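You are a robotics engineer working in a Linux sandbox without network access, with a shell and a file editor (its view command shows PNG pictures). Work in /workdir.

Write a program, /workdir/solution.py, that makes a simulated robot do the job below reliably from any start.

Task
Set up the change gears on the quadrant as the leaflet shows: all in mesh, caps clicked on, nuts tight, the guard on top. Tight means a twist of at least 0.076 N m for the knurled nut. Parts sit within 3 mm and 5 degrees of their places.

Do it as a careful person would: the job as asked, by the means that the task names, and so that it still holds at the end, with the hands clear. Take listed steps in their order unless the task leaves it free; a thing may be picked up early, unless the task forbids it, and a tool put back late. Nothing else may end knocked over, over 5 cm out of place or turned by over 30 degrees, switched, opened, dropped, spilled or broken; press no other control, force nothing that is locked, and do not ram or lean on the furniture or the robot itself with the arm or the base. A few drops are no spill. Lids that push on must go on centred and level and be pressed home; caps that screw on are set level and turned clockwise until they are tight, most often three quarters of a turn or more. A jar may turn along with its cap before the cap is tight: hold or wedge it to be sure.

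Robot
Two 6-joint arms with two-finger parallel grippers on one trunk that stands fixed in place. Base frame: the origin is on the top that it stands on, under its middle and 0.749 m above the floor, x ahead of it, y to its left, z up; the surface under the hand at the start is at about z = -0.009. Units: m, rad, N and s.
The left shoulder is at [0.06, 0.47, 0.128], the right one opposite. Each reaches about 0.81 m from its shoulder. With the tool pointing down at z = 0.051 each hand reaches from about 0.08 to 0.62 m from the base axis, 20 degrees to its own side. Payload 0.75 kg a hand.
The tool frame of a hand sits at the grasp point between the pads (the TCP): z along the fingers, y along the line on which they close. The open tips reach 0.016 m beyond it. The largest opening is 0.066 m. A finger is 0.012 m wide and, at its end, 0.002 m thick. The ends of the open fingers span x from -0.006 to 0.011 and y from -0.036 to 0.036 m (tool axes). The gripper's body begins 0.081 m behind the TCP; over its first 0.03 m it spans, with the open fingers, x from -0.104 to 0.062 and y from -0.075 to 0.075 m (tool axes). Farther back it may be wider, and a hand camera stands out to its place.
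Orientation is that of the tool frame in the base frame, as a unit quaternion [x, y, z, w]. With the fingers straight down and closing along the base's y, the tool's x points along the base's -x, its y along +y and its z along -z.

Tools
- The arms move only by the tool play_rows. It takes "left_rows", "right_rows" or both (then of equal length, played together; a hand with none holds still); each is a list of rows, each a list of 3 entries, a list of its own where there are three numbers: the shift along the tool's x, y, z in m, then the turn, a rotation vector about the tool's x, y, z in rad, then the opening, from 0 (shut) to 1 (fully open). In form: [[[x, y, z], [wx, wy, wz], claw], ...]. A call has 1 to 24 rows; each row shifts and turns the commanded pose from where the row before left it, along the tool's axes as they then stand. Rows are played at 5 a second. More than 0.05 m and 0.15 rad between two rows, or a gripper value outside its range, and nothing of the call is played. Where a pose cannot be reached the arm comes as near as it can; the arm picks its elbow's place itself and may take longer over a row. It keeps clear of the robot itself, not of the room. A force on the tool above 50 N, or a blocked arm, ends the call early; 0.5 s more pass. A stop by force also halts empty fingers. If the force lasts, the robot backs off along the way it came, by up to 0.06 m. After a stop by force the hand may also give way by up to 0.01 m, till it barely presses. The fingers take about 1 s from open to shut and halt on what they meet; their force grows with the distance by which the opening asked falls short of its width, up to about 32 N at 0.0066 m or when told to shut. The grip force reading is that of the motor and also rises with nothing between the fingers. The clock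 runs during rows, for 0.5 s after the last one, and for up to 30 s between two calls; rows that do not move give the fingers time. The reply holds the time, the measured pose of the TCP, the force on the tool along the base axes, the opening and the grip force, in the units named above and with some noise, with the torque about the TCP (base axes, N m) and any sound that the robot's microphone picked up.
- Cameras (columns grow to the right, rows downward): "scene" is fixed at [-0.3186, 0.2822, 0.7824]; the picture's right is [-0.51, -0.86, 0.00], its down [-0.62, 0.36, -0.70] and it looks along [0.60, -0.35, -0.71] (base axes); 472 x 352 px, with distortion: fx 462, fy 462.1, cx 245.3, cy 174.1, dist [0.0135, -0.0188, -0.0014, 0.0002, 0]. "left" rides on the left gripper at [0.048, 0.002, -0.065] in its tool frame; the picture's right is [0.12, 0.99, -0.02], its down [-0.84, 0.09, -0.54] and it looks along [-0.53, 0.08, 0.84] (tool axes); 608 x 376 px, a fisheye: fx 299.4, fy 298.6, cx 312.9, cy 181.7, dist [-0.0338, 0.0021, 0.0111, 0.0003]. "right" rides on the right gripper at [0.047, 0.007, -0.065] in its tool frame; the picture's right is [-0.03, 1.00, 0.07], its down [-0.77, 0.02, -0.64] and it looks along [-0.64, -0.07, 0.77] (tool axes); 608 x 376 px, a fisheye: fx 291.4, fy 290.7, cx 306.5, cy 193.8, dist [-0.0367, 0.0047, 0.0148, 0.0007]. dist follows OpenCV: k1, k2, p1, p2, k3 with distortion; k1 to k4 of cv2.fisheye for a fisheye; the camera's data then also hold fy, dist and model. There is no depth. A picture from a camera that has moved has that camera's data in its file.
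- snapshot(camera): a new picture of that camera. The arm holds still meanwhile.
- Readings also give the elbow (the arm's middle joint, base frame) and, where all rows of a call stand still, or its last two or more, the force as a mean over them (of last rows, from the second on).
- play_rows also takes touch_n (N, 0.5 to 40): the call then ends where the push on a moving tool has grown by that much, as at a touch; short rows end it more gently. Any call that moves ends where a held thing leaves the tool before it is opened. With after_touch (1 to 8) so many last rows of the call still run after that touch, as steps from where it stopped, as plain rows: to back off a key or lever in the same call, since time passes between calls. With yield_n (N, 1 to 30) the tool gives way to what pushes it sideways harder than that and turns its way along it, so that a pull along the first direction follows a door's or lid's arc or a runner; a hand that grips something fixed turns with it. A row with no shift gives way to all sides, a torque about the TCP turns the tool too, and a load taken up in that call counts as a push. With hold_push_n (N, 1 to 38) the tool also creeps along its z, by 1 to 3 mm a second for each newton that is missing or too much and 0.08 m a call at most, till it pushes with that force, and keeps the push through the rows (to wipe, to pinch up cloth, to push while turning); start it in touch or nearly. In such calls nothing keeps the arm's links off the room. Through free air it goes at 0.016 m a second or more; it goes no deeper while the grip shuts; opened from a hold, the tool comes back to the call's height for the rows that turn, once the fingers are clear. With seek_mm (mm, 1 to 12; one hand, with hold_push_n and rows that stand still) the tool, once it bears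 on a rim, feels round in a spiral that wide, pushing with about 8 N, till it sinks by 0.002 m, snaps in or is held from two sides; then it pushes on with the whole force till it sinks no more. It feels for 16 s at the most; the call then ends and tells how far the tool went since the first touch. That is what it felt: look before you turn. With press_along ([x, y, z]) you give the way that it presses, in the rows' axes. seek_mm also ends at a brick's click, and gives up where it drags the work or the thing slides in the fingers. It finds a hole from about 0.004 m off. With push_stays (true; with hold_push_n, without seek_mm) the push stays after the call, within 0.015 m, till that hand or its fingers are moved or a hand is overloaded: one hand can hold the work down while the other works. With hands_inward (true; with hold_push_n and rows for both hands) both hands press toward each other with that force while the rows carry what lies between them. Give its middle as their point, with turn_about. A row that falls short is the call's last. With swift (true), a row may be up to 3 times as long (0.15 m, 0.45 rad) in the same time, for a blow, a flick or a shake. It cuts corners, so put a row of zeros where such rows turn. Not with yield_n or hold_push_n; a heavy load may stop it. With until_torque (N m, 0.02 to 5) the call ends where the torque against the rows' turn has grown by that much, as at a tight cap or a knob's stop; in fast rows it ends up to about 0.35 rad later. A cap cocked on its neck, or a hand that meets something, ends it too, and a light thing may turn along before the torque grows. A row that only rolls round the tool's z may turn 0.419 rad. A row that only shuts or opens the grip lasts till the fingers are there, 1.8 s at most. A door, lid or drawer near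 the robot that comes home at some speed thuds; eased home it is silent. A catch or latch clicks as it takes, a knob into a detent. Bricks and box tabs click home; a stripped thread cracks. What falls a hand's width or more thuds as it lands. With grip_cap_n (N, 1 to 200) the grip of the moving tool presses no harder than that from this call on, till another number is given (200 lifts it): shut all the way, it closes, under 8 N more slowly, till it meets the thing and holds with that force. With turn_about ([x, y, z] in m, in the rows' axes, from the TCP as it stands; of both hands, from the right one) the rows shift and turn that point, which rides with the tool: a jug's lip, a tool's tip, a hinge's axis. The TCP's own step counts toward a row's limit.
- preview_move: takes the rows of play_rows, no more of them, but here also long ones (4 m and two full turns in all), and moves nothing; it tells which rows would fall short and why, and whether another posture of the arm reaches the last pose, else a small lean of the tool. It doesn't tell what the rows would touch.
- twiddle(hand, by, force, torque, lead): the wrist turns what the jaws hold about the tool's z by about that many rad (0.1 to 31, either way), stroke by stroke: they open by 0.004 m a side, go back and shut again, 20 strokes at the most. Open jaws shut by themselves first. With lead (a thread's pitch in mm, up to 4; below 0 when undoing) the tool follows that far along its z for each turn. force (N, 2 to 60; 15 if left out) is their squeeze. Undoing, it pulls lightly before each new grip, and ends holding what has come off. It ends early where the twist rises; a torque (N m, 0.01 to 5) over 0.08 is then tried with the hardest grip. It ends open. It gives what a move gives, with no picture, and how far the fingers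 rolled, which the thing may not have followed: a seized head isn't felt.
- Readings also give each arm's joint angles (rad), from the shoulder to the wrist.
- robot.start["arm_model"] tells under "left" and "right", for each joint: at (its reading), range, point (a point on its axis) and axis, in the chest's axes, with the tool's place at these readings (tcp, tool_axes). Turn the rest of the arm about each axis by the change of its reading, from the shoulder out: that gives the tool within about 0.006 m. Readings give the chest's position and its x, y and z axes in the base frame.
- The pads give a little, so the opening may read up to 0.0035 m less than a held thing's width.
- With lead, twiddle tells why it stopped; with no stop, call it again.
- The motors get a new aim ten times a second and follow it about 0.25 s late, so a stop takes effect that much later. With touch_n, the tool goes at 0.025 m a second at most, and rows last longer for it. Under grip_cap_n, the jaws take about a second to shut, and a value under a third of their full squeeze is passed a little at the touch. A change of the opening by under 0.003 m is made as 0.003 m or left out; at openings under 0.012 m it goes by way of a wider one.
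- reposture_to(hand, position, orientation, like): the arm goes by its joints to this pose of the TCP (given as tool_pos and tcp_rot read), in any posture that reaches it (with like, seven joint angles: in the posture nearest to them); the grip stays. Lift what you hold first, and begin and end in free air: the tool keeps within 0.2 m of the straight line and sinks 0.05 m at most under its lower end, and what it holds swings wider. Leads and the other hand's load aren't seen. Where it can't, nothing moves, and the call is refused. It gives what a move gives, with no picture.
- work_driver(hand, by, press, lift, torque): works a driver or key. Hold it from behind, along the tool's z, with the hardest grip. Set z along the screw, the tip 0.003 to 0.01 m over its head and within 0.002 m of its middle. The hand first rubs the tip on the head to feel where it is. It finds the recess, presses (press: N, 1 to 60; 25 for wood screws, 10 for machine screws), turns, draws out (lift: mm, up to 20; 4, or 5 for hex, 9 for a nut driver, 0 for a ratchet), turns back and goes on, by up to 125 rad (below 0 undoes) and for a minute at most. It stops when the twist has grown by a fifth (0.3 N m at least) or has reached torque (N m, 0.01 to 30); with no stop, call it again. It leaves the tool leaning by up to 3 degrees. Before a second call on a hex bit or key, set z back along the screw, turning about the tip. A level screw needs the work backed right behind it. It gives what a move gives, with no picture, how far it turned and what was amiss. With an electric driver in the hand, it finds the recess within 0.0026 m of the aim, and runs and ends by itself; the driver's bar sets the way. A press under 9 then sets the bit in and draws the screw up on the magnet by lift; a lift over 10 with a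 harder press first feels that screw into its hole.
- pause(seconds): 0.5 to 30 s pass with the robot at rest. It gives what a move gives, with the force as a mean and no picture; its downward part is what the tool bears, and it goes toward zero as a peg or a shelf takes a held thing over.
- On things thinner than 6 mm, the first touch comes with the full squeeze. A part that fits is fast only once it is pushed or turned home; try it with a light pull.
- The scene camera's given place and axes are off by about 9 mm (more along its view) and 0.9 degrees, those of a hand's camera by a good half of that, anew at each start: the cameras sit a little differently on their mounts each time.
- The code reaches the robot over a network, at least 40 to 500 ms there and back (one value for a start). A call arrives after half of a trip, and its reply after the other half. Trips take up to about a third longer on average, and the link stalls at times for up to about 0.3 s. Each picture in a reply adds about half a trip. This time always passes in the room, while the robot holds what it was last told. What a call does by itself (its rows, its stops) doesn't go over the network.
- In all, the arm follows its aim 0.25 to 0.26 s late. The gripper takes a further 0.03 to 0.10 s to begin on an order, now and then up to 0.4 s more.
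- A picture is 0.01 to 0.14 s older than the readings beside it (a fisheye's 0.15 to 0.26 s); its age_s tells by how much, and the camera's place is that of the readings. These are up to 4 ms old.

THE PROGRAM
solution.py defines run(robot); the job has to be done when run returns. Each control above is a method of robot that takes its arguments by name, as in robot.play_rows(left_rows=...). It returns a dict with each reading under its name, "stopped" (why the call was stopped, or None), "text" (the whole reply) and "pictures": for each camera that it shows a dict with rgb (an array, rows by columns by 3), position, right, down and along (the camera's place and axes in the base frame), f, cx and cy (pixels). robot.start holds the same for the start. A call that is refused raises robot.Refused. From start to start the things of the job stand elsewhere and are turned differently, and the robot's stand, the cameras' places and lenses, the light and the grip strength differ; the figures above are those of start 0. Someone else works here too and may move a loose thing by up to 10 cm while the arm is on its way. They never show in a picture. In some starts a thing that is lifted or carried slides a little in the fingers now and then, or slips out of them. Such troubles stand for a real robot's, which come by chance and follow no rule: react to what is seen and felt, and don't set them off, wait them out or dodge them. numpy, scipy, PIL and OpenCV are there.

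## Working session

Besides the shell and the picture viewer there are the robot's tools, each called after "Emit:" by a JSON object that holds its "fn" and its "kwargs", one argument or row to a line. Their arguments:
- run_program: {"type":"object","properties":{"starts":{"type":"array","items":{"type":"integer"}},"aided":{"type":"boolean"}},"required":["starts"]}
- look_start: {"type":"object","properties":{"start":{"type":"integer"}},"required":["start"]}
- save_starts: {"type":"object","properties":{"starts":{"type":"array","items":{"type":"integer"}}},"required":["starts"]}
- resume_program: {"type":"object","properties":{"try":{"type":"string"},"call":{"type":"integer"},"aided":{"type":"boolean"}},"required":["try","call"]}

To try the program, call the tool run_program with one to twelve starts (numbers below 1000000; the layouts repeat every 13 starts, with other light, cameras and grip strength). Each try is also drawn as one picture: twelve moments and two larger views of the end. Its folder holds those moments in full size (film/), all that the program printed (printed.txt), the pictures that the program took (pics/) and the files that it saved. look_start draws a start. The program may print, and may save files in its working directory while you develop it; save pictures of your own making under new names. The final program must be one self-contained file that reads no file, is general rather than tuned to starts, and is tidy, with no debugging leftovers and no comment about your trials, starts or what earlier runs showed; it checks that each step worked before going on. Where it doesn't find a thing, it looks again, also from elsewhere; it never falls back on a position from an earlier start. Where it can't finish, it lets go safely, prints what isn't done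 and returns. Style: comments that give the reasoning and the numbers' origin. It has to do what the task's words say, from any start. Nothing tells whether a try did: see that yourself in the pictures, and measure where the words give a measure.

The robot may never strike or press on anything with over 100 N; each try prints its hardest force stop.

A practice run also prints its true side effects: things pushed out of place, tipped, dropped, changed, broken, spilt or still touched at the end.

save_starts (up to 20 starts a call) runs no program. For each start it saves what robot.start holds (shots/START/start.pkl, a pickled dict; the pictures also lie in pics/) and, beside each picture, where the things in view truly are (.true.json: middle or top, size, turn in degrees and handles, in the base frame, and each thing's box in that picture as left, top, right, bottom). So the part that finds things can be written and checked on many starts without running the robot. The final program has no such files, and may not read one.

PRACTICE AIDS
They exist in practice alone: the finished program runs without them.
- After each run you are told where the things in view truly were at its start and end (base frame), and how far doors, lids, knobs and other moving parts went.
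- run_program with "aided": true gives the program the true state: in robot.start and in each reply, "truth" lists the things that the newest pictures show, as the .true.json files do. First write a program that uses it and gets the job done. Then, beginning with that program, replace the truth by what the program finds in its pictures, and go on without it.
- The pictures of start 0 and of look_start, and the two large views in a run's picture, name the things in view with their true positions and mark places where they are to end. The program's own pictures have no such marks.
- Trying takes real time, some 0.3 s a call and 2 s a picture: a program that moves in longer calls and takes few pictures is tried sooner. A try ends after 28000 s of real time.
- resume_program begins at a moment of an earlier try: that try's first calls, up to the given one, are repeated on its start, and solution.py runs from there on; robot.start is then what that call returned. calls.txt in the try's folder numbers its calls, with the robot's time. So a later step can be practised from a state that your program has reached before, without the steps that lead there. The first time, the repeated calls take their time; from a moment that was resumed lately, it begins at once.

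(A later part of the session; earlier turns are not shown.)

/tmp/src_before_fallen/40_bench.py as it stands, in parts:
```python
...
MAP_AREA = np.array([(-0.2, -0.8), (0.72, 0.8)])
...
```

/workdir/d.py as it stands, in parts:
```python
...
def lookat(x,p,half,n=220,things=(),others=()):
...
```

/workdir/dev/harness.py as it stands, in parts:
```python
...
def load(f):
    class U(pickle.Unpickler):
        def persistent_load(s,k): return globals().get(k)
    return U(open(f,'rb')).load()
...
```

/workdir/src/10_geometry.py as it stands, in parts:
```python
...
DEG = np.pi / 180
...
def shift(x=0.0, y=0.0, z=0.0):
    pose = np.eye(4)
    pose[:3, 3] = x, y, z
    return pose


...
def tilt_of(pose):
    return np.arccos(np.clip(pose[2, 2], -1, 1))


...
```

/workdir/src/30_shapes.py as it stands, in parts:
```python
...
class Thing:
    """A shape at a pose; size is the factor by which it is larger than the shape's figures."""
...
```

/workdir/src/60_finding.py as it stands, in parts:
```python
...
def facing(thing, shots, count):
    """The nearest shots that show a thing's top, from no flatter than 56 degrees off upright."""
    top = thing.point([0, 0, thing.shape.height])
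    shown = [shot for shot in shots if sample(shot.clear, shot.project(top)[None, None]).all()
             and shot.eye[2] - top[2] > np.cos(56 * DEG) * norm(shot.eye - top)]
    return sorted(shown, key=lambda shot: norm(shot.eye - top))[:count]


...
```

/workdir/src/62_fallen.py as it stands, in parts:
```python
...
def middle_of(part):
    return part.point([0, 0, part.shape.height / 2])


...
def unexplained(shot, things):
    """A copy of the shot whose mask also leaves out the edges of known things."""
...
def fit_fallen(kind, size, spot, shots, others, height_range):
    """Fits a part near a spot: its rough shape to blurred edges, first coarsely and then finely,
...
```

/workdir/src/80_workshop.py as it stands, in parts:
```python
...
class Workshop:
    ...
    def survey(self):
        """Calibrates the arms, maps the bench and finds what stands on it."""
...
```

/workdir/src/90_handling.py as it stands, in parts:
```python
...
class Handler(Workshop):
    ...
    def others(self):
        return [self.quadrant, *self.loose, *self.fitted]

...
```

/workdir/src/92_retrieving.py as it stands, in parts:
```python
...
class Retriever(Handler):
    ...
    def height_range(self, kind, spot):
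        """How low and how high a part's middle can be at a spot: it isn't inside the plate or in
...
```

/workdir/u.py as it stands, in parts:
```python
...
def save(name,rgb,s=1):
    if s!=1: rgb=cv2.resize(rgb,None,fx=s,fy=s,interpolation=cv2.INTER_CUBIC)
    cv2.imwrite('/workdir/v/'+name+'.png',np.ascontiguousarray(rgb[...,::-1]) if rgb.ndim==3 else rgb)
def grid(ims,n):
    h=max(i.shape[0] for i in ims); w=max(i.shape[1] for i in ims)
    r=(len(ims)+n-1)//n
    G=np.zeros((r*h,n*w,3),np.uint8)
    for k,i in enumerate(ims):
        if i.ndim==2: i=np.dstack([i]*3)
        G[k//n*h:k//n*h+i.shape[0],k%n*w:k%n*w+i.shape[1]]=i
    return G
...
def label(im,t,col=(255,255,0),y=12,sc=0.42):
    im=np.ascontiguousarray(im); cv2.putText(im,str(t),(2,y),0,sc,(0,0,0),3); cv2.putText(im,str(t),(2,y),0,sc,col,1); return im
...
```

Emit:
{"fn": "run_program", "kwargs": {
  "starts": [45,15,20,22,25],
  "aided": true
}}

```text
start 45: the program ran to its end; ended at 2453 s after 1378 calls; force stops 0; side effects: none; picture: runs/032_start45/film.png
truly, at the start (base frame, m): black change wheel middle [0.032, 0.089, -0.004], turned -148.0 degrees; red change wheel middle [0.152, 0.128, -0.004], turned -105.0 degrees; gold change wheel middle [0.048, 0.165, -0.004], turned 135.0 degrees; green change wheel middle [0.37, 0.331, -0.004], turned -81.0 degrees; silver change wheel middle [0.368, -0.081, -0.004], turned 40.0 degrees; blue change wheel middle [0.333, 0.415, -0.004], turned 96.0 degrees; keyed sleeve middle [0.25, -0.251, 0.003], turned -88.0 degrees; keyed sleeve middle [0.169, -0.263, 0.003], turned -148.0 degrees; keyed sleeve middle [0.137, -0.095, 0.003], turned -103.0 degrees; keyed sleeve middle [0.282, -0.146, 0.003], turned 92.0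 degrees; spacing collar middle [0.278, 0.485, -0.004], turned -31.0 degrees; spacing collar middle [0.261, -0.068, -0.004], turned 179.0 degrees; gear guard middle [0.406, 0.123, 0.005], turned -76.0 degrees; knurled nut middle [0.21, -0.085, 0.001], turned 24.0 degrees; retaining cap middle [0.347, -0.019, -0.004], turned -117.0 degrees; knurled nut middle [0.323, -0.117, 0.001], turned -90.0 degrees
truly, at the end (base frame, m): black change wheel middle [0.032, 0.089, -0.004], turned -148.0 degrees; red change wheel middle [0.152, 0.128, -0.004], turned -105.0 degrees; gold change wheel middle [0.048, 0.165, -0.004], turned 135.0 degrees; green change wheel middle [0.37, 0.331, -0.004], turned -81.0 degrees; silver change wheel middle [0.368, -0.081, -0.004], turned 40.0 degrees; blue change wheel middle [0.333, 0.415, -0.004], turned 96.0 degrees; keyed sleeve middle [0.26, 0.122, 0.017], turned -70.0 degrees; keyed sleeve middle [0.244, 0.083, 0.017], turned -123.0 degrees; keyed sleeve middle [0.06, -0.009, 0.0], turned -91.0 degrees; keyed sleeve middle [0.242, 0.159, 0.017], turned -70.0 degrees; spacing collar middle [0.278, 0.485, -0.004], turned -31.0 degrees; spacing collar middle [0.261, -0.068, -0.004], turned 179.0 degrees; gear guard middle [0.406, 0.123, 0.005], turned -76.0 degrees; knurled nut middle [0.21, -0.085, 0.001], turned 24.0 degrees; retaining cap middle [0.347, -0.019, -0.004], turned -117.0 degrees; knurled nut middle [0.323, -0.117, 0.001], turned -90.0 degrees
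sleeve on stud 1: let go for practice at [201.  -8.  85.]
sleeve on stud 2: let go for practice at [ 250. -253.  106.]
sleeve on stud 4: the fingers shut to 0 mm, which is no sleeve
sleeve on stud 4: the sleeve is not where it was
sleeve on stud 4: stopped in row 6 (left hand): the force on the tool changed by as much as was asked; the commanded pose now lies on the row's line, as far along as the tool got
sleeve on stud 4: the fingers shut to 0 mm, which is no sleeve
sleeve on stud 4: the fingers shut to 0 mm, which is no sleeve
sleeve on stud 4: the fingers shut to 0 mm, which is no sleeve
sleeve on stud 4: the sleeve is not where it was
sleeve on stud 4: the fingers shut to 0 mm, which is no sleeve
sleeve on stud 4: the fingers shut to 0 mm, which is no sleeve
sleeve on stud 4: the sleeve is not where it was
on.py", line 2472, in _co2
    _co(w,step)
    ~~~^^^^^^^^
  File "solution.py", line 2387, in carry_out
    raise Trouble("ten tries of a step failed")
<run_path>.Trouble: ten tries of a step failed

calls 1378 real 2571 cpu 857 mem 499

start 15: the program ran to its end; ended at 2630 s after 1732 calls; force stops 0; side effects: none; picture: runs/032_start15/film.png
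truly, at the start (base frame, m): black change wheel middle [0.071, -0.326, 0.003], turned -129.0 degrees; red change wheel middle [0.321, 0.058, 0.003], turned 14.0 degrees; gold change wheel middle [0.134, -0.174, 0.003], turned 159.0 degrees; green change wheel middle [0.146, 0.197, 0.003], turned -137.0 degrees; silver change wheel middle [0.36, 0.154, 0.003], turned -8.0 degrees; blue change wheel middle [0.156, 0.063, 0.003], turned 175.0 degrees; keyed sleeve middle [0.352, -0.39, 0.01], turned -90.0 degrees; keyed sleeve middle [0.168, -0.111, 0.01], turned 18.0 degrees; keyed sleeve middle [0.287, -0.177, 0.01], turned 153.0 degrees; keyed sleeve middle [0.247, -0.212, 0.01], turned 177.0 degrees; spacing collar middle [0.236, 0.176, 0.003], turned -100.0 degrees; spacing collar middle [0.178, -0.234, 0.003], turned -103.0 degrees; gear guard middle [0.383, -0.113, 0.012], turned -101.0 degrees; knurled nut middle [0.264, -0.339, 0.009], turned 170.0 degrees; retaining cap middle [0.413, 0.221, 0.004], turned 120.0 degrees; knurled nut middle [0.328, -0.017, 0.009], turned -94.0 degrees
truly, at the end (base frame, m): black change wheel middle [0.227, -0.002, 0.021], turned -86.0 degrees; red change wheel middle [0.241, -0.038, 0.021], turned -122.0 degrees; green change wheel middle [0.237, -0.114, 0.021], turned -114.0 degrees; silver change wheel middle [0.241, -0.038, 0.03], turned -124.0 degrees; blue change wheel middle [0.223, -0.075, 0.03], turned -107.0 degrees; keyed sleeve middle [0.237, -0.114, 0.024], turned -113.0 degrees; keyed sleeve middle [0.227, -0.002, 0.024], turned -87.0 degrees; keyed sleeve middle [0.223, -0.075, 0.024], turned -104.0 degrees; spacing collar middle [0.227, -0.002, 0.03], turned -86.0 degrees; spacing collar middle [0.237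, -0.113, 0.03], turned -116.0 degrees; gear guard middle [0.232, -0.062, 0.074], turned -93.0 degrees; knurled nut middle [0.237, -0.114, 0.046], turned -78.0 degrees; retaining cap middle [0.241, -0.039, 0.041], turned -86.0 degrees; knurled nut middle [0.227, -0.002, 0.046], turned 3.0 degrees; retaining cap middle [0.222, -0.075, 0.041], turned 33.0 degrees; clipboard middle [0.522, -0.568, 0.008], turned -98.0 degrees
black wheel on stud 1: let go for practice at [ 124. -192.  157.]
red wheel on stud 2: let go for practice at [330.  61.  56.]
green wheel on stud 4: let go for practice at [185.  99.  99.]
cap on stud 2: let go for practice at [420. 218.  78.]
cap on stud 3: let go for practice at [ 213. -180.   92.]
nut on stud 1: the nut has swivelled in the fingers
nut on stud 4: the nut has swivelled in the fingers
DONE
calls 1732 real 2424 cpu 243 mem 500

start 20: the program ran to its end; ended at 4872 s after 2593 calls; force stops 0; side effects: none; picture: runs/032_start20/film.png
truly, at the start (base frame, m): black change wheel middle [0.152, -0.295, -0.001], turned 43.0 degrees; red change wheel middle [0.407, 0.181, -0.001], turned -81.0 degrees; gold change wheel middle [0.355, 0.319, -0.001], turned -161.0 degrees; green change wheel middle [0.288, 0.497, -0.001], turned 169.0 degrees; silver change wheel middle [0.338, -0.209, -0.001], turned 2.0 degrees; blue change wheel middle [0.288, 0.421, -0.001], turned 163.0 degrees; keyed sleeve middle [0.19, -0.207, 0.006], turned -72.0 degrees; keyed sleeve middle [0.172, 0.085, 0.006], turned 29.0 degrees; keyed sleeve middle [0.182, -0.122, 0.006], turned -126.0 degrees; keyed sleeve middle [0.175, -0.06, 0.006], turned 177.0 degrees; spacing collar middle [0.32, -0.269, -0.001], turned 1.0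 degrees; spacing collar middle [0.092, 0.138, -0.001], turned 32.0 degrees; gear guard middle [0.432, -0.001, 0.008], turned -64.0 degrees; knurled nut middle [0.244, -0.091, 0.005], turned -92.0 degrees; retaining cap middle [0.011, -0.136, 0.0], turned -45.0 degrees; knurled nut middle [0.149, 0.014, 0.005], turned 179.0 degrees
truly, at the end (base frame, m): black change wheel middle [0.272, 0.107, 0.017], turned 108.0 degrees; green change wheel middle [0.279, -0.007, 0.017], turned -113.0 degrees; silver change wheel middle [0.285, 0.069, 0.027], turned 91.0 degrees; blue change wheel middle [0.265, 0.033, 0.027], turned -100.0 degrees; spacing collar middle [0.279, -0.007, 0.027], turned -110.0 degrees; spacing collar middle [0.272, 0.106, 0.027], turned 107.0 degrees; gear guard middle [0.276, 0.046, 0.071], turned -95.0 degrees; knurled nut middle [0.279, -0.007, 0.043], turned 9.0 degrees; retaining cap middle [0.265, 0.032, 0.038], turned -141.0 degrees; knurled nut middle [0.272, 0.107, 0.043], turned 102.0 degrees; retaining cap middle [0.285, 0.069, 0.038], turned -71.0 degrees; clipboard middle [0.543, -0.493, 0.003], turned -93.0 degrees; calculator middle [0.587, 0.524, 0.004], turned -55.0 degrees
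sleeve on stud 2: the sleeve is not where it was
green wheel on stud 4: let go for practice at [376. 352.  78.]
silver wheel on stud 2: let go for practice at [325. -32.  81.]
collar on stud 4: let go for practice at [ 328. -207.   91.]
cap on stud 2: let go for practice at [212. 237.  95.]
nut on stud 4: let go for practice at [258. -62. 101.]
nut on stud 4: no nut is to be seen
nut on stud 4: no nut is to be seen
nut on stud 4: no nut is to be seen
DONE
calls 2593 real 4181 cpu 634 mem 482

start 22: the program ran to its end; ended at 1878 s after 1112 calls; force stops 0; side effects: none; picture: runs/032_start22/film.png
truly, at the start (base frame, m): black change wheel middle [0.454, -0.244, -0.004], turned 55.0 degrees; red change wheel middle [0.253, -0.24, -0.004], turned -157.0 degrees; gold change wheel middle [0.343, 0.084, -0.004], turned -24.0 degrees; green change wheel middle [0.3, 0.318, -0.004], turned -157.0 degrees; silver change wheel middle [0.12, 0.108, -0.004], turned 126.0 degrees; blue change wheel middle [0.127, 0.317, -0.004], turned -86.0 degrees; keyed sleeve middle [0.04, -0.333, 0.003], turned 13.0 degrees; keyed sleeve middle [0.332, -0.237, 0.003], turned -165.0 degrees; keyed sleeve middle [0.156, -0.21, 0.003], turned 66.0 degrees; keyed sleeve middle [0.044, -0.27, 0.003], turned 164.0 degrees; spacing collar middle [0.384, 0.157, -0.004], turned 140.0 degrees; spacing collar middle [0.338, -0.152, -0.004], turned -160.0 degrees; gear guard middle [0.431, -0.083, 0.005], turned -88.0 degrees; knurled nut middle [0.049, -0.123, 0.001], turned 106.0 degrees; retaining cap middle [0.089, -0.217, -0.003], turned 94.0 degrees; knurled nut middle [0.142, -0.111, 0.001], turned 38.0 degrees
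truly, at the end (base frame, m): black change wheel middle [0.454, -0.244, -0.004], turned 55.0 degrees; red change wheel middle [0.301, -0.213, -0.004], turned -157.0 degrees; gold change wheel middle [0.343, 0.084, -0.004], turned -24.0 degrees; green change wheel middle [0.3, 0.318, -0.004], turned -157.0 degrees; silver change wheel middle [0.12, 0.108, -0.004], turned 126.0 degrees; blue change wheel middle [0.127, 0.317, -0.004], turned -86.0 degrees; keyed sleeve middle [0.186, -0.303, 0.0], turned -89.0 degrees; keyed sleeve middle [0.267, -0.004, 0.017], turned -120.0 degrees; keyed sleeve middle [0.256, 0.034, 0.017], turned 62.0 degrees; keyed sleeve middle [0.245, -0.04, 0.017], turned -119.0 degrees; spacing collar middle [0.384, 0.157, -0.004], turned 140.0 degrees; spacing collar middle [0.338, -0.152, -0.004], turned -160.0 degrees; gear guard middle [0.431, -0.083, 0.005], turned -88.0 degrees; knurled nut middle [0.049, -0.123, 0.001], turned 106.0 degrees; retaining cap middle [0.089, -0.217, -0.003], turned 94.0 degrees; knurled nut middle [0.142, -0.111, 0.001], turned 38.0 degrees
sleeve on stud 4: let go for practice at [  72. -246.  166.]
sleeve on stud 4: no sleeve is to be seen
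sleeve on stud 4: the fingers shut to 0 mm, which is no sleeve
sleeve on stud 4: the fingers shut to 0 mm, which is no sleeve
sleeve on stud 4: the fingers shut to 0 mm, which is no sleeve
sleeve on stud 4: stopped in row 3 (left hand): the force on the tool changed by as much as was asked; the commanded pose now lies on the row's line, as far along as the tool got
sleeve on stud 4: the fingers shut to 0 mm, which is no sleeve
sleeve on stud 4: no hand can get at the sleeve
sleeve on stud 4: no hand can get at the sleeve
sleeve on stud 4: no hand can get at the sleeve
on.py", line 2472, in _co2
    _co(w,step)
    ~~~^^^^^^^^
  File "solution.py", line 2387, in carry_out
    raise Trouble("ten tries of a step failed")
<run_path>.Trouble: ten tries of a step failed

calls 1112 real 1958 cpu 580 mem 492

start 25: the program ran to its end; ended at 1771 s after 856 calls; force stops 0; side effects: none; picture: runs/032_start25/film.png
truly, at the start (base frame, m): black change wheel middle [0.169, 0.203, 0.005], turned -106.0 degrees; red change wheel middle [0.201, -0.572, 0.005], turned 121.0 degrees; gold change wheel middle [0.382, 0.124, 0.005], turned -123.0 degrees; green change wheel middle [0.436, -0.326, 0.005], turned 24.0 degrees; silver change wheel middle [0.288, -0.401, 0.005], turned 82.0 degrees; blue change wheel middle [0.143, 0.09, 0.005], turned 160.0 degrees; keyed sleeve middle [0.347, -0.295, 0.012], turned -119.0 degrees; keyed sleeve middle [0.249, -0.275, 0.012], turned 69.0 degrees; keyed sleeve middle [0.187, -0.123, 0.012], turned -116.0 degrees; keyed sleeve middle [0.171, -0.391, 0.012], turned -58.0 degrees; spacing collar middle [0.404, 0.223, 0.005], turned -147.0 degrees; spacing collar middle [0.247, 0.046, 0.005], turned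 111.0 degrees; gear guard middle [0.376, -0.14, 0.014], turned -105.0 degrees; knurled nut middle [0.372, -0.389, 0.01], turned -180.0 degrees; retaining cap middle [0.292, 0.12, 0.005], turned -168.0 degrees; knurled nut middle [-0.004, -0.265, 0.01], turned -139.0 degrees
truly, at the end (base frame, m): black change wheel middle [0.169, 0.203, 0.005], turned -106.0 degrees; red change wheel middle [0.201, -0.572, 0.005], turned 121.0 degrees; gold change wheel middle [0.382, 0.124, 0.005], turned -123.0 degrees; green change wheel middle [0.436, -0.326, 0.005], turned 24.0 degrees; silver change wheel middle [0.288, -0.401, 0.005], turned 82.0 degrees; blue change wheel middle [0.143, 0.09, 0.005], turned 160.0 degrees; keyed sleeve middle [0.244, -0.121, 0.026], turned -111.0 degrees; keyed sleeve middle [0.263, -0.083, 0.026], turned 69.0 degrees; keyed sleeve middle [0.248, -0.045, 0.026], turned -63.0 degrees; keyed sleeve middle [0.202, -0.442, 0.012], turned 114.0 degrees; spacing collar middle [0.404, 0.223, 0.005], turned -147.0 degrees; spacing collar middle [0.247, 0.046, 0.005], turned 111.0 degrees; gear guard middle [0.376, -0.14, 0.014], turned -105.0 degrees; knurled nut middle [0.372, -0.389, 0.01], turned -180.0 degrees; retaining cap middle [0.292, 0.12, 0.005], turned -168.0 degrees; knurled nut middle [-0.004, -0.265, 0.01], turned -139.0 degrees
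sleeve on stud 4: let go for practice at [ 237. -311.   99.]
sleeve on stud 4: the fingers shut to 18 mm, which is no sleeve
sleeve on stud 4: the fingers shut to 17 mm, which is no sleeve
sleeve on stud 4: the fingers shut to 17 mm, which is no sleeve
sleeve on stud 4: the fingers shut to 17 mm, which is no sleeve
sleeve on stud 4: the fingers shut to 18 mm, which is no sleeve
sleeve on stud 4: the fingers shut to 17 mm, which is no sleeve
sleeve on stud 4: the fingers shut to 17 mm, which is no sleeve
sleeve on stud 4: the fingers shut to 17 mm, which is no sleeve
sleeve on stud 4: the fingers shut to 16 mm, which is no sleeve
on.py", line 2472, in _co2
    _co(w,step)
    ~~~^^^^^^^^
  File "solution.py", line 2387, in carry_out
    raise Trouble("ten tries of a step failed")
<run_path>.Trouble: ten tries of a step failed

calls 856 real 1887 cpu 628 mem 462
```

```bash
cd /workdir && for s in 45 22 25; do echo == $s; ./tr 32 $s | grep -E 'INSPECT|SEARCH|RIGHT|TROUBLE' | sed 's/array//; s/sleeve//; s/\.[0-9]*\([] ]\)/\1/g' | cut -c1-95 | head -24; done
```

```text
== 45
186 TROUBLE let go for practice at [201 -8 85]
218 SEARCH  5
277 INSPECT  [61 -4 2]
335 INSPECT  [63 -8 7]
479 TROUBLE let go for practice at [250 -253 106]
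504 SEARCH  5
520 INSPECT  [254 -259 11] (0.52, ([254., -259., 12]), 0)
841 SEARCH  44
856 INSPECT  [492 566 10]
869 INSPECT  [572 596 14] (0.35, ([570., 598., 14]), 90)
870 RIGHT  left 14 leans -40 45 aside -0 tilt 90 5 [0 0 0]
880 TROUBLE the fingers shut to 0 mm, which is no 
902 SEARCH  4
917 INSPECT  [491 542 10]
932 INSPECT  [519 608 14] (0.35, ([524., 609., 15]), 90)
933 RIGHT  left 14 leans -40 45 aside 0 tilt 89 4 [0 0 0]
938 TROUBLE the  is not where it was
959 SEARCH  4
975 INSPECT  [498 594 3]
990 INSPECT  [511 541 2] (0.34, ([506., 539., 11]), 111)
991 RIGHT  left 20 leans 40 -40 aside 0 tilt 110 30 [0 0 0]
998 TROUBLE stopped in row 6 (left hand): the force on the tool changed by as much as was asked
1000 RIGHT  left 20 leans 40 -40 aside 0 tilt 110 30 [0 0 0]
1010 TROUBLE the fingers shut to 0 mm, which is no 
== 22
377 TROUBLE let go for practice at [72 -246 166]
403 SEARCH  5
419 INSPECT  [190 -305 8]
560 SEARCH  44
580 INSPECT  [509 -323 5]
597 INSPECT  [311 -211 2]
614 INSPECT  [622 358 12]
614 TROUBLE no  is to be seen
643 SEARCH  5
657 INSPECT  [189 -305 5]
798 SEARCH  44
813 INSPECT  [657 333 11]
827 INSPECT  [638 344 9] (0.3, ([638., 348., 15]), 104)
828 RIGHT  left 37 leans 20 40 aside 0 tilt 104 84 [0 0 0]
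840 TROUBLE the fingers shut to 0 mm, which is no 
852 SEARCH  2
866 INSPECT  [628 360 16] (0.33, ([631., 356., 15]), 104)
867 RIGHT  left 33 leans 10 45 aside 0 tilt 104 69 [0 0 0]
879 TROUBLE the fingers shut to 0 mm, which is no 
890 SEARCH  2
906 INSPECT  [693 310 10]
920 INSPECT  [641 347 2]
937 INSPECT  [678 312 15] (0.31, ([686., 314., 15]), 97)
938 RIGHT  left 38 leans 30 -0 aside 11 tilt 96 95 [0 0 0]
== 25
338 TROUBLE let go for practice at [237 -311 99]
361 SEARCH  4
382 INSPECT  [205 -438 12] (0.61, ([206., -439., 11]), 180)
383 RIGHT  right 43 leans 40 -40 aside 0 tilt 179 100 [0 -0 0]
395 TROUBLE the fingers shut to 18 mm, which is no 
417 SEARCH  4
440 INSPECT  [205 -438 11] (0.62, ([206., -439., 11]), 180)
441 RIGHT  right 43 leans 40 -40 aside 0 tilt 179 100 [0 -0 0]
453 TROUBLE the fingers shut to 17 mm, which is no 
475 SEARCH  4
498 INSPECT  [204 -439 12] (0.62, ([205., -439., 11]), 179)
499 RIGHT  right 43 leans 40 -40 aside 0 tilt 179 100 [0 -0 0]
511 TROUBLE the fingers shut to 17 mm, which is no 
531 SEARCH  4
551 INSPECT  [204 -439 12] (0.63, ([207., -438., 12]), 165)
552 RIGHT  right 40 leans 30 -40 aside 0 tilt 164 94 [0 -0 0]
563 TROUBLE the fingers shut to 17 mm, which is no 
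584 SEARCH  4
607 INSPECT  [204 -439 11] (0.63, ([205., -439., 11]), 179)
611 RIGHT  right 45 leans 30 -40 aside 0 tilt 179 110 [0 -0 0]
623 TROUBLE the fingers shut to 18 mm, which is no 
646 SEARCH  4
669 INSPECT  [204 -439 11] (0.62, ([205., -440., 11]), 179)
670 RIGHT  right 43 leans 40 -40 aside 0 tilt 179 100 [0 -0 0]
```

```bash
cd /workdir && cat > /tmp/a.py <<'E'
exec(open('d.py').read())
ims=[]
_r=roundness
for s,c in [(45,277),(45,335),(22,419),(22,657),(45,869),(22,827)]:
    kind,spot,shots,w=load('runs/032_start%d/insp%d.pkl'%(s,c)); O=w.others(); shots=[unexplained(x,O) for x in shots]
    F=sorted(fit_fallen(kind,w.size,spot,shots,O,lambda s:(-1,1)),key=lambda a:-a[0])
    print(s,c,len(facing(Thing(kind, shift(*spot) @ shift(z=-kind.height)), shots, 5)),[(np.array(p.marks),(middle_of(p)*1000).round(),round(tilt_of(p.pose)/DEG),np.array(w.height_range(kind,middle_of(p)))*1000) for c,p in F[:1]])
    ims+=[label(lookat(x,spot,.035,260,[p for c,p in F[:1]]),'%d %d'%(s,c)) for x in shots]
save('a',grid(ims,6))
E
python /tmp/a.py | sed 's/array//g'
```

```text
45 277 3 [(([0.14, 0.29, 0.11]), ([61., -3., 13.]), 1, ([ 2.  , 17.76]))]
45 335 3 [(([0.14, 0.27, 0.1 ]), ([61., -2.,  2.]), 1, ([ 2.  , 17.76]))]
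22 419 3 [(([0.27, 0.3 , 0.1 ]), ([ 188., -305.,    4.]), 77, ([ 2.  , 17.76]))]
22 657 3 [(([0.28, 0.29, 0.12]), ([ 188., -305.,    5.]), 77, ([ 2.  , 17.76]))]
45 869 3 [(([0.29, 0.4 , 0.08]), ([570., 598.,  14.]), 90, ([ 2.  , 17.76]))]
22 827 3 [(([0.27, 0.34, 0.07]), ([638., 348.,  15.]), 104, ([ 2.  , 17.76]))]
```

View /workdir/v/a.png

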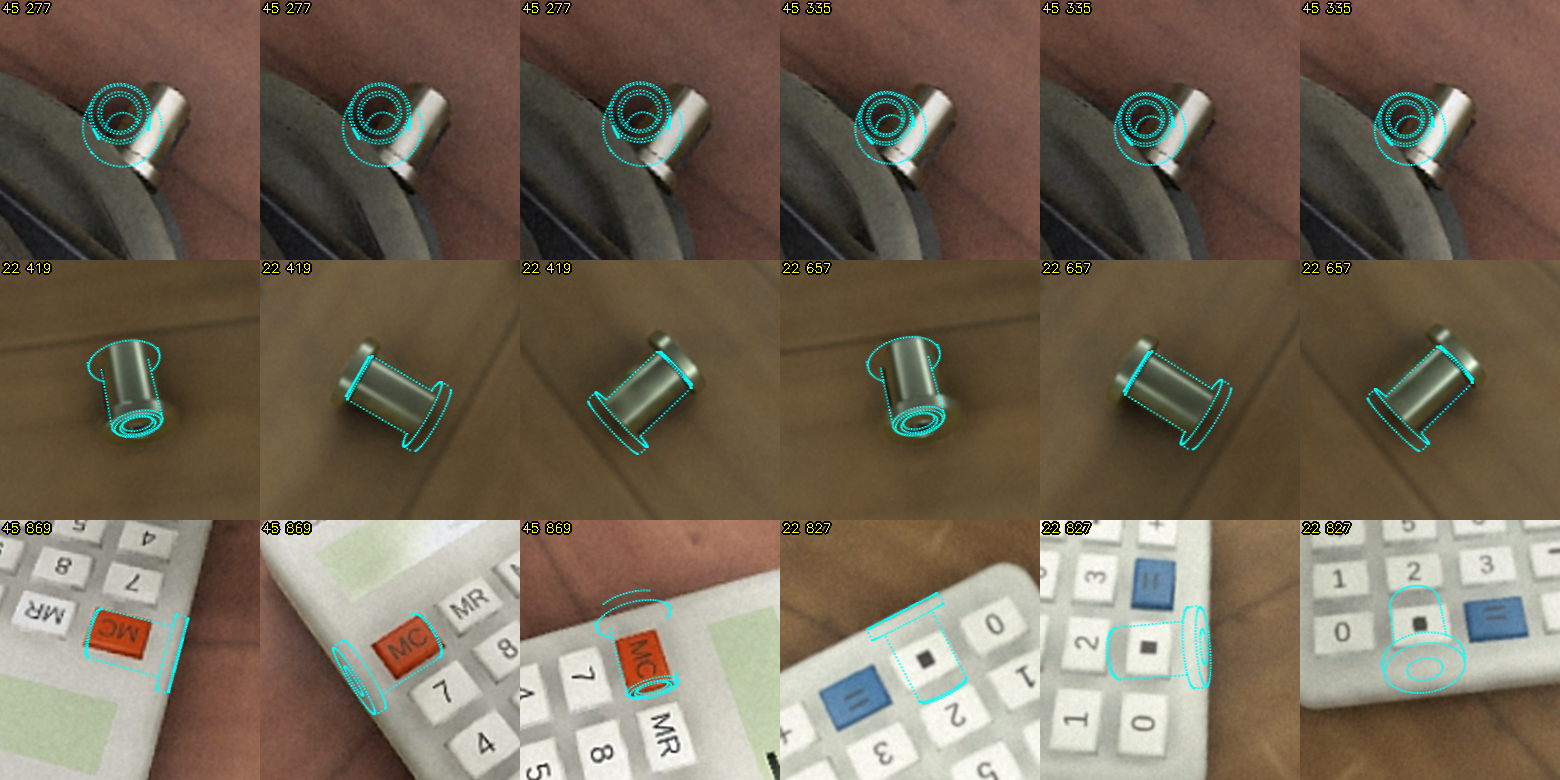

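```bash
cd /workdir && for s in 20 15; do echo == $s; ./tr 32 $s | grep -E 'INSPECT|SEARCH|RIGHT|TROUBLE' | sed 's/array//; s/\.[0-9]*\([] ]\)/\1/g' | cut -c1-95 | tail -$((s==20?32:9)); done; cat > /tmp/a.py <<'E'
exec(open('d.py').read())
ims=[]
for s in (45,20):
    w=load('runs/032_start%d/survey.pkl'%s); G=w.grain; print(G.__dict__.keys(),MAP_AREA)
    ims.append(cv2.resize(np.uint8(G.weight>0)[::-1,::-1]*255,None,fx=.35,fy=.35,interpolation=cv2.INTER_AREA))
save('a',grid(ims,2))
E
python /tmp/a.py
```

```text
== 20
1549 INSPECT nut [227 -126 9] (0.4, ([227., -126., 10]), 178)
1550 RIGHT nut right 42 leans 40 -40 aside 0 tilt 178 98 [0 -0 0]
1591 INSPECT nut [379 -271 12]
1619 SEARCH nut 6
1636 INSPECT nut [403 -394 4]
1651 INSPECT nut [379 -277 2]
1792 SEARCH nut 44
1809 INSPECT nut [545 480 8]
1822 INSPECT nut [556 460 9]
1837 INSPECT nut [577 551 14]
1837 TROUBLE no nut is to be seen
1869 SEARCH nut 6
1884 INSPECT nut [402 -393 7]
1900 INSPECT nut [381 -278 7]
2041 SEARCH nut 44
2058 INSPECT nut [539 481 14]
2073 INSPECT nut [557 461 10]
2089 INSPECT nut [576 551 15]
2089 TROUBLE no nut is to be seen
2120 SEARCH nut 6
2137 INSPECT nut [403 -394 11]
2151 INSPECT nut [380 -279 7]
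2292 SEARCH nut 44
2308 INSPECT nut [578 551 13]
2324 INSPECT nut [558 460 7]
2337 INSPECT nut [550 480 6]
2337 TROUBLE no nut is to be seen
2369 SEARCH nut 6
2385 INSPECT nut [402 -394 10]
2401 INSPECT nut [380 -278 2] (0.34, ([380., -282., 11]), 67)
2402 RIGHT nut right 7 leans 40 -25 aside 0 tilt 66 1 [0 -0 0]
2445 INSPECT nut [379 -271 9] (0.56, ([379., -274., 10]), 1)
== 15
1194 TROUBLE let go for practice at [213 -180 92]
1220 SEARCH cap 5
1237 INSPECT cap [178 -316 5] (0.81, ([178., -316., 5]), 179)
1238 RIGHT cap right 42 leans 40 -45 aside -0 tilt 179 94 [0 -0 0]
1280 INSPECT cap [379 -308 9] (0.55, ([382., -310., 9]), 91)
1281 RIGHT cap right 13 leans 40 -45 aside -0 tilt 91 6 [0 -0 0]
1324 INSPECT cap [379 -310 5] (0.73, ([379., -310., 6]), 0)
1421 TROUBLE the nut has swivelled in the fingers
1574 TROUBLE the nut has swivelled in the fingers
dict_keys(['low', 'image', 'weight']) [[-0.2  -0.8 ]
 [ 0.72  0.8 ]]
dict_keys(['low', 'image', 'weight']) [[-0.2  -0.8 ]
 [ 0.72  0.8 ]]
```

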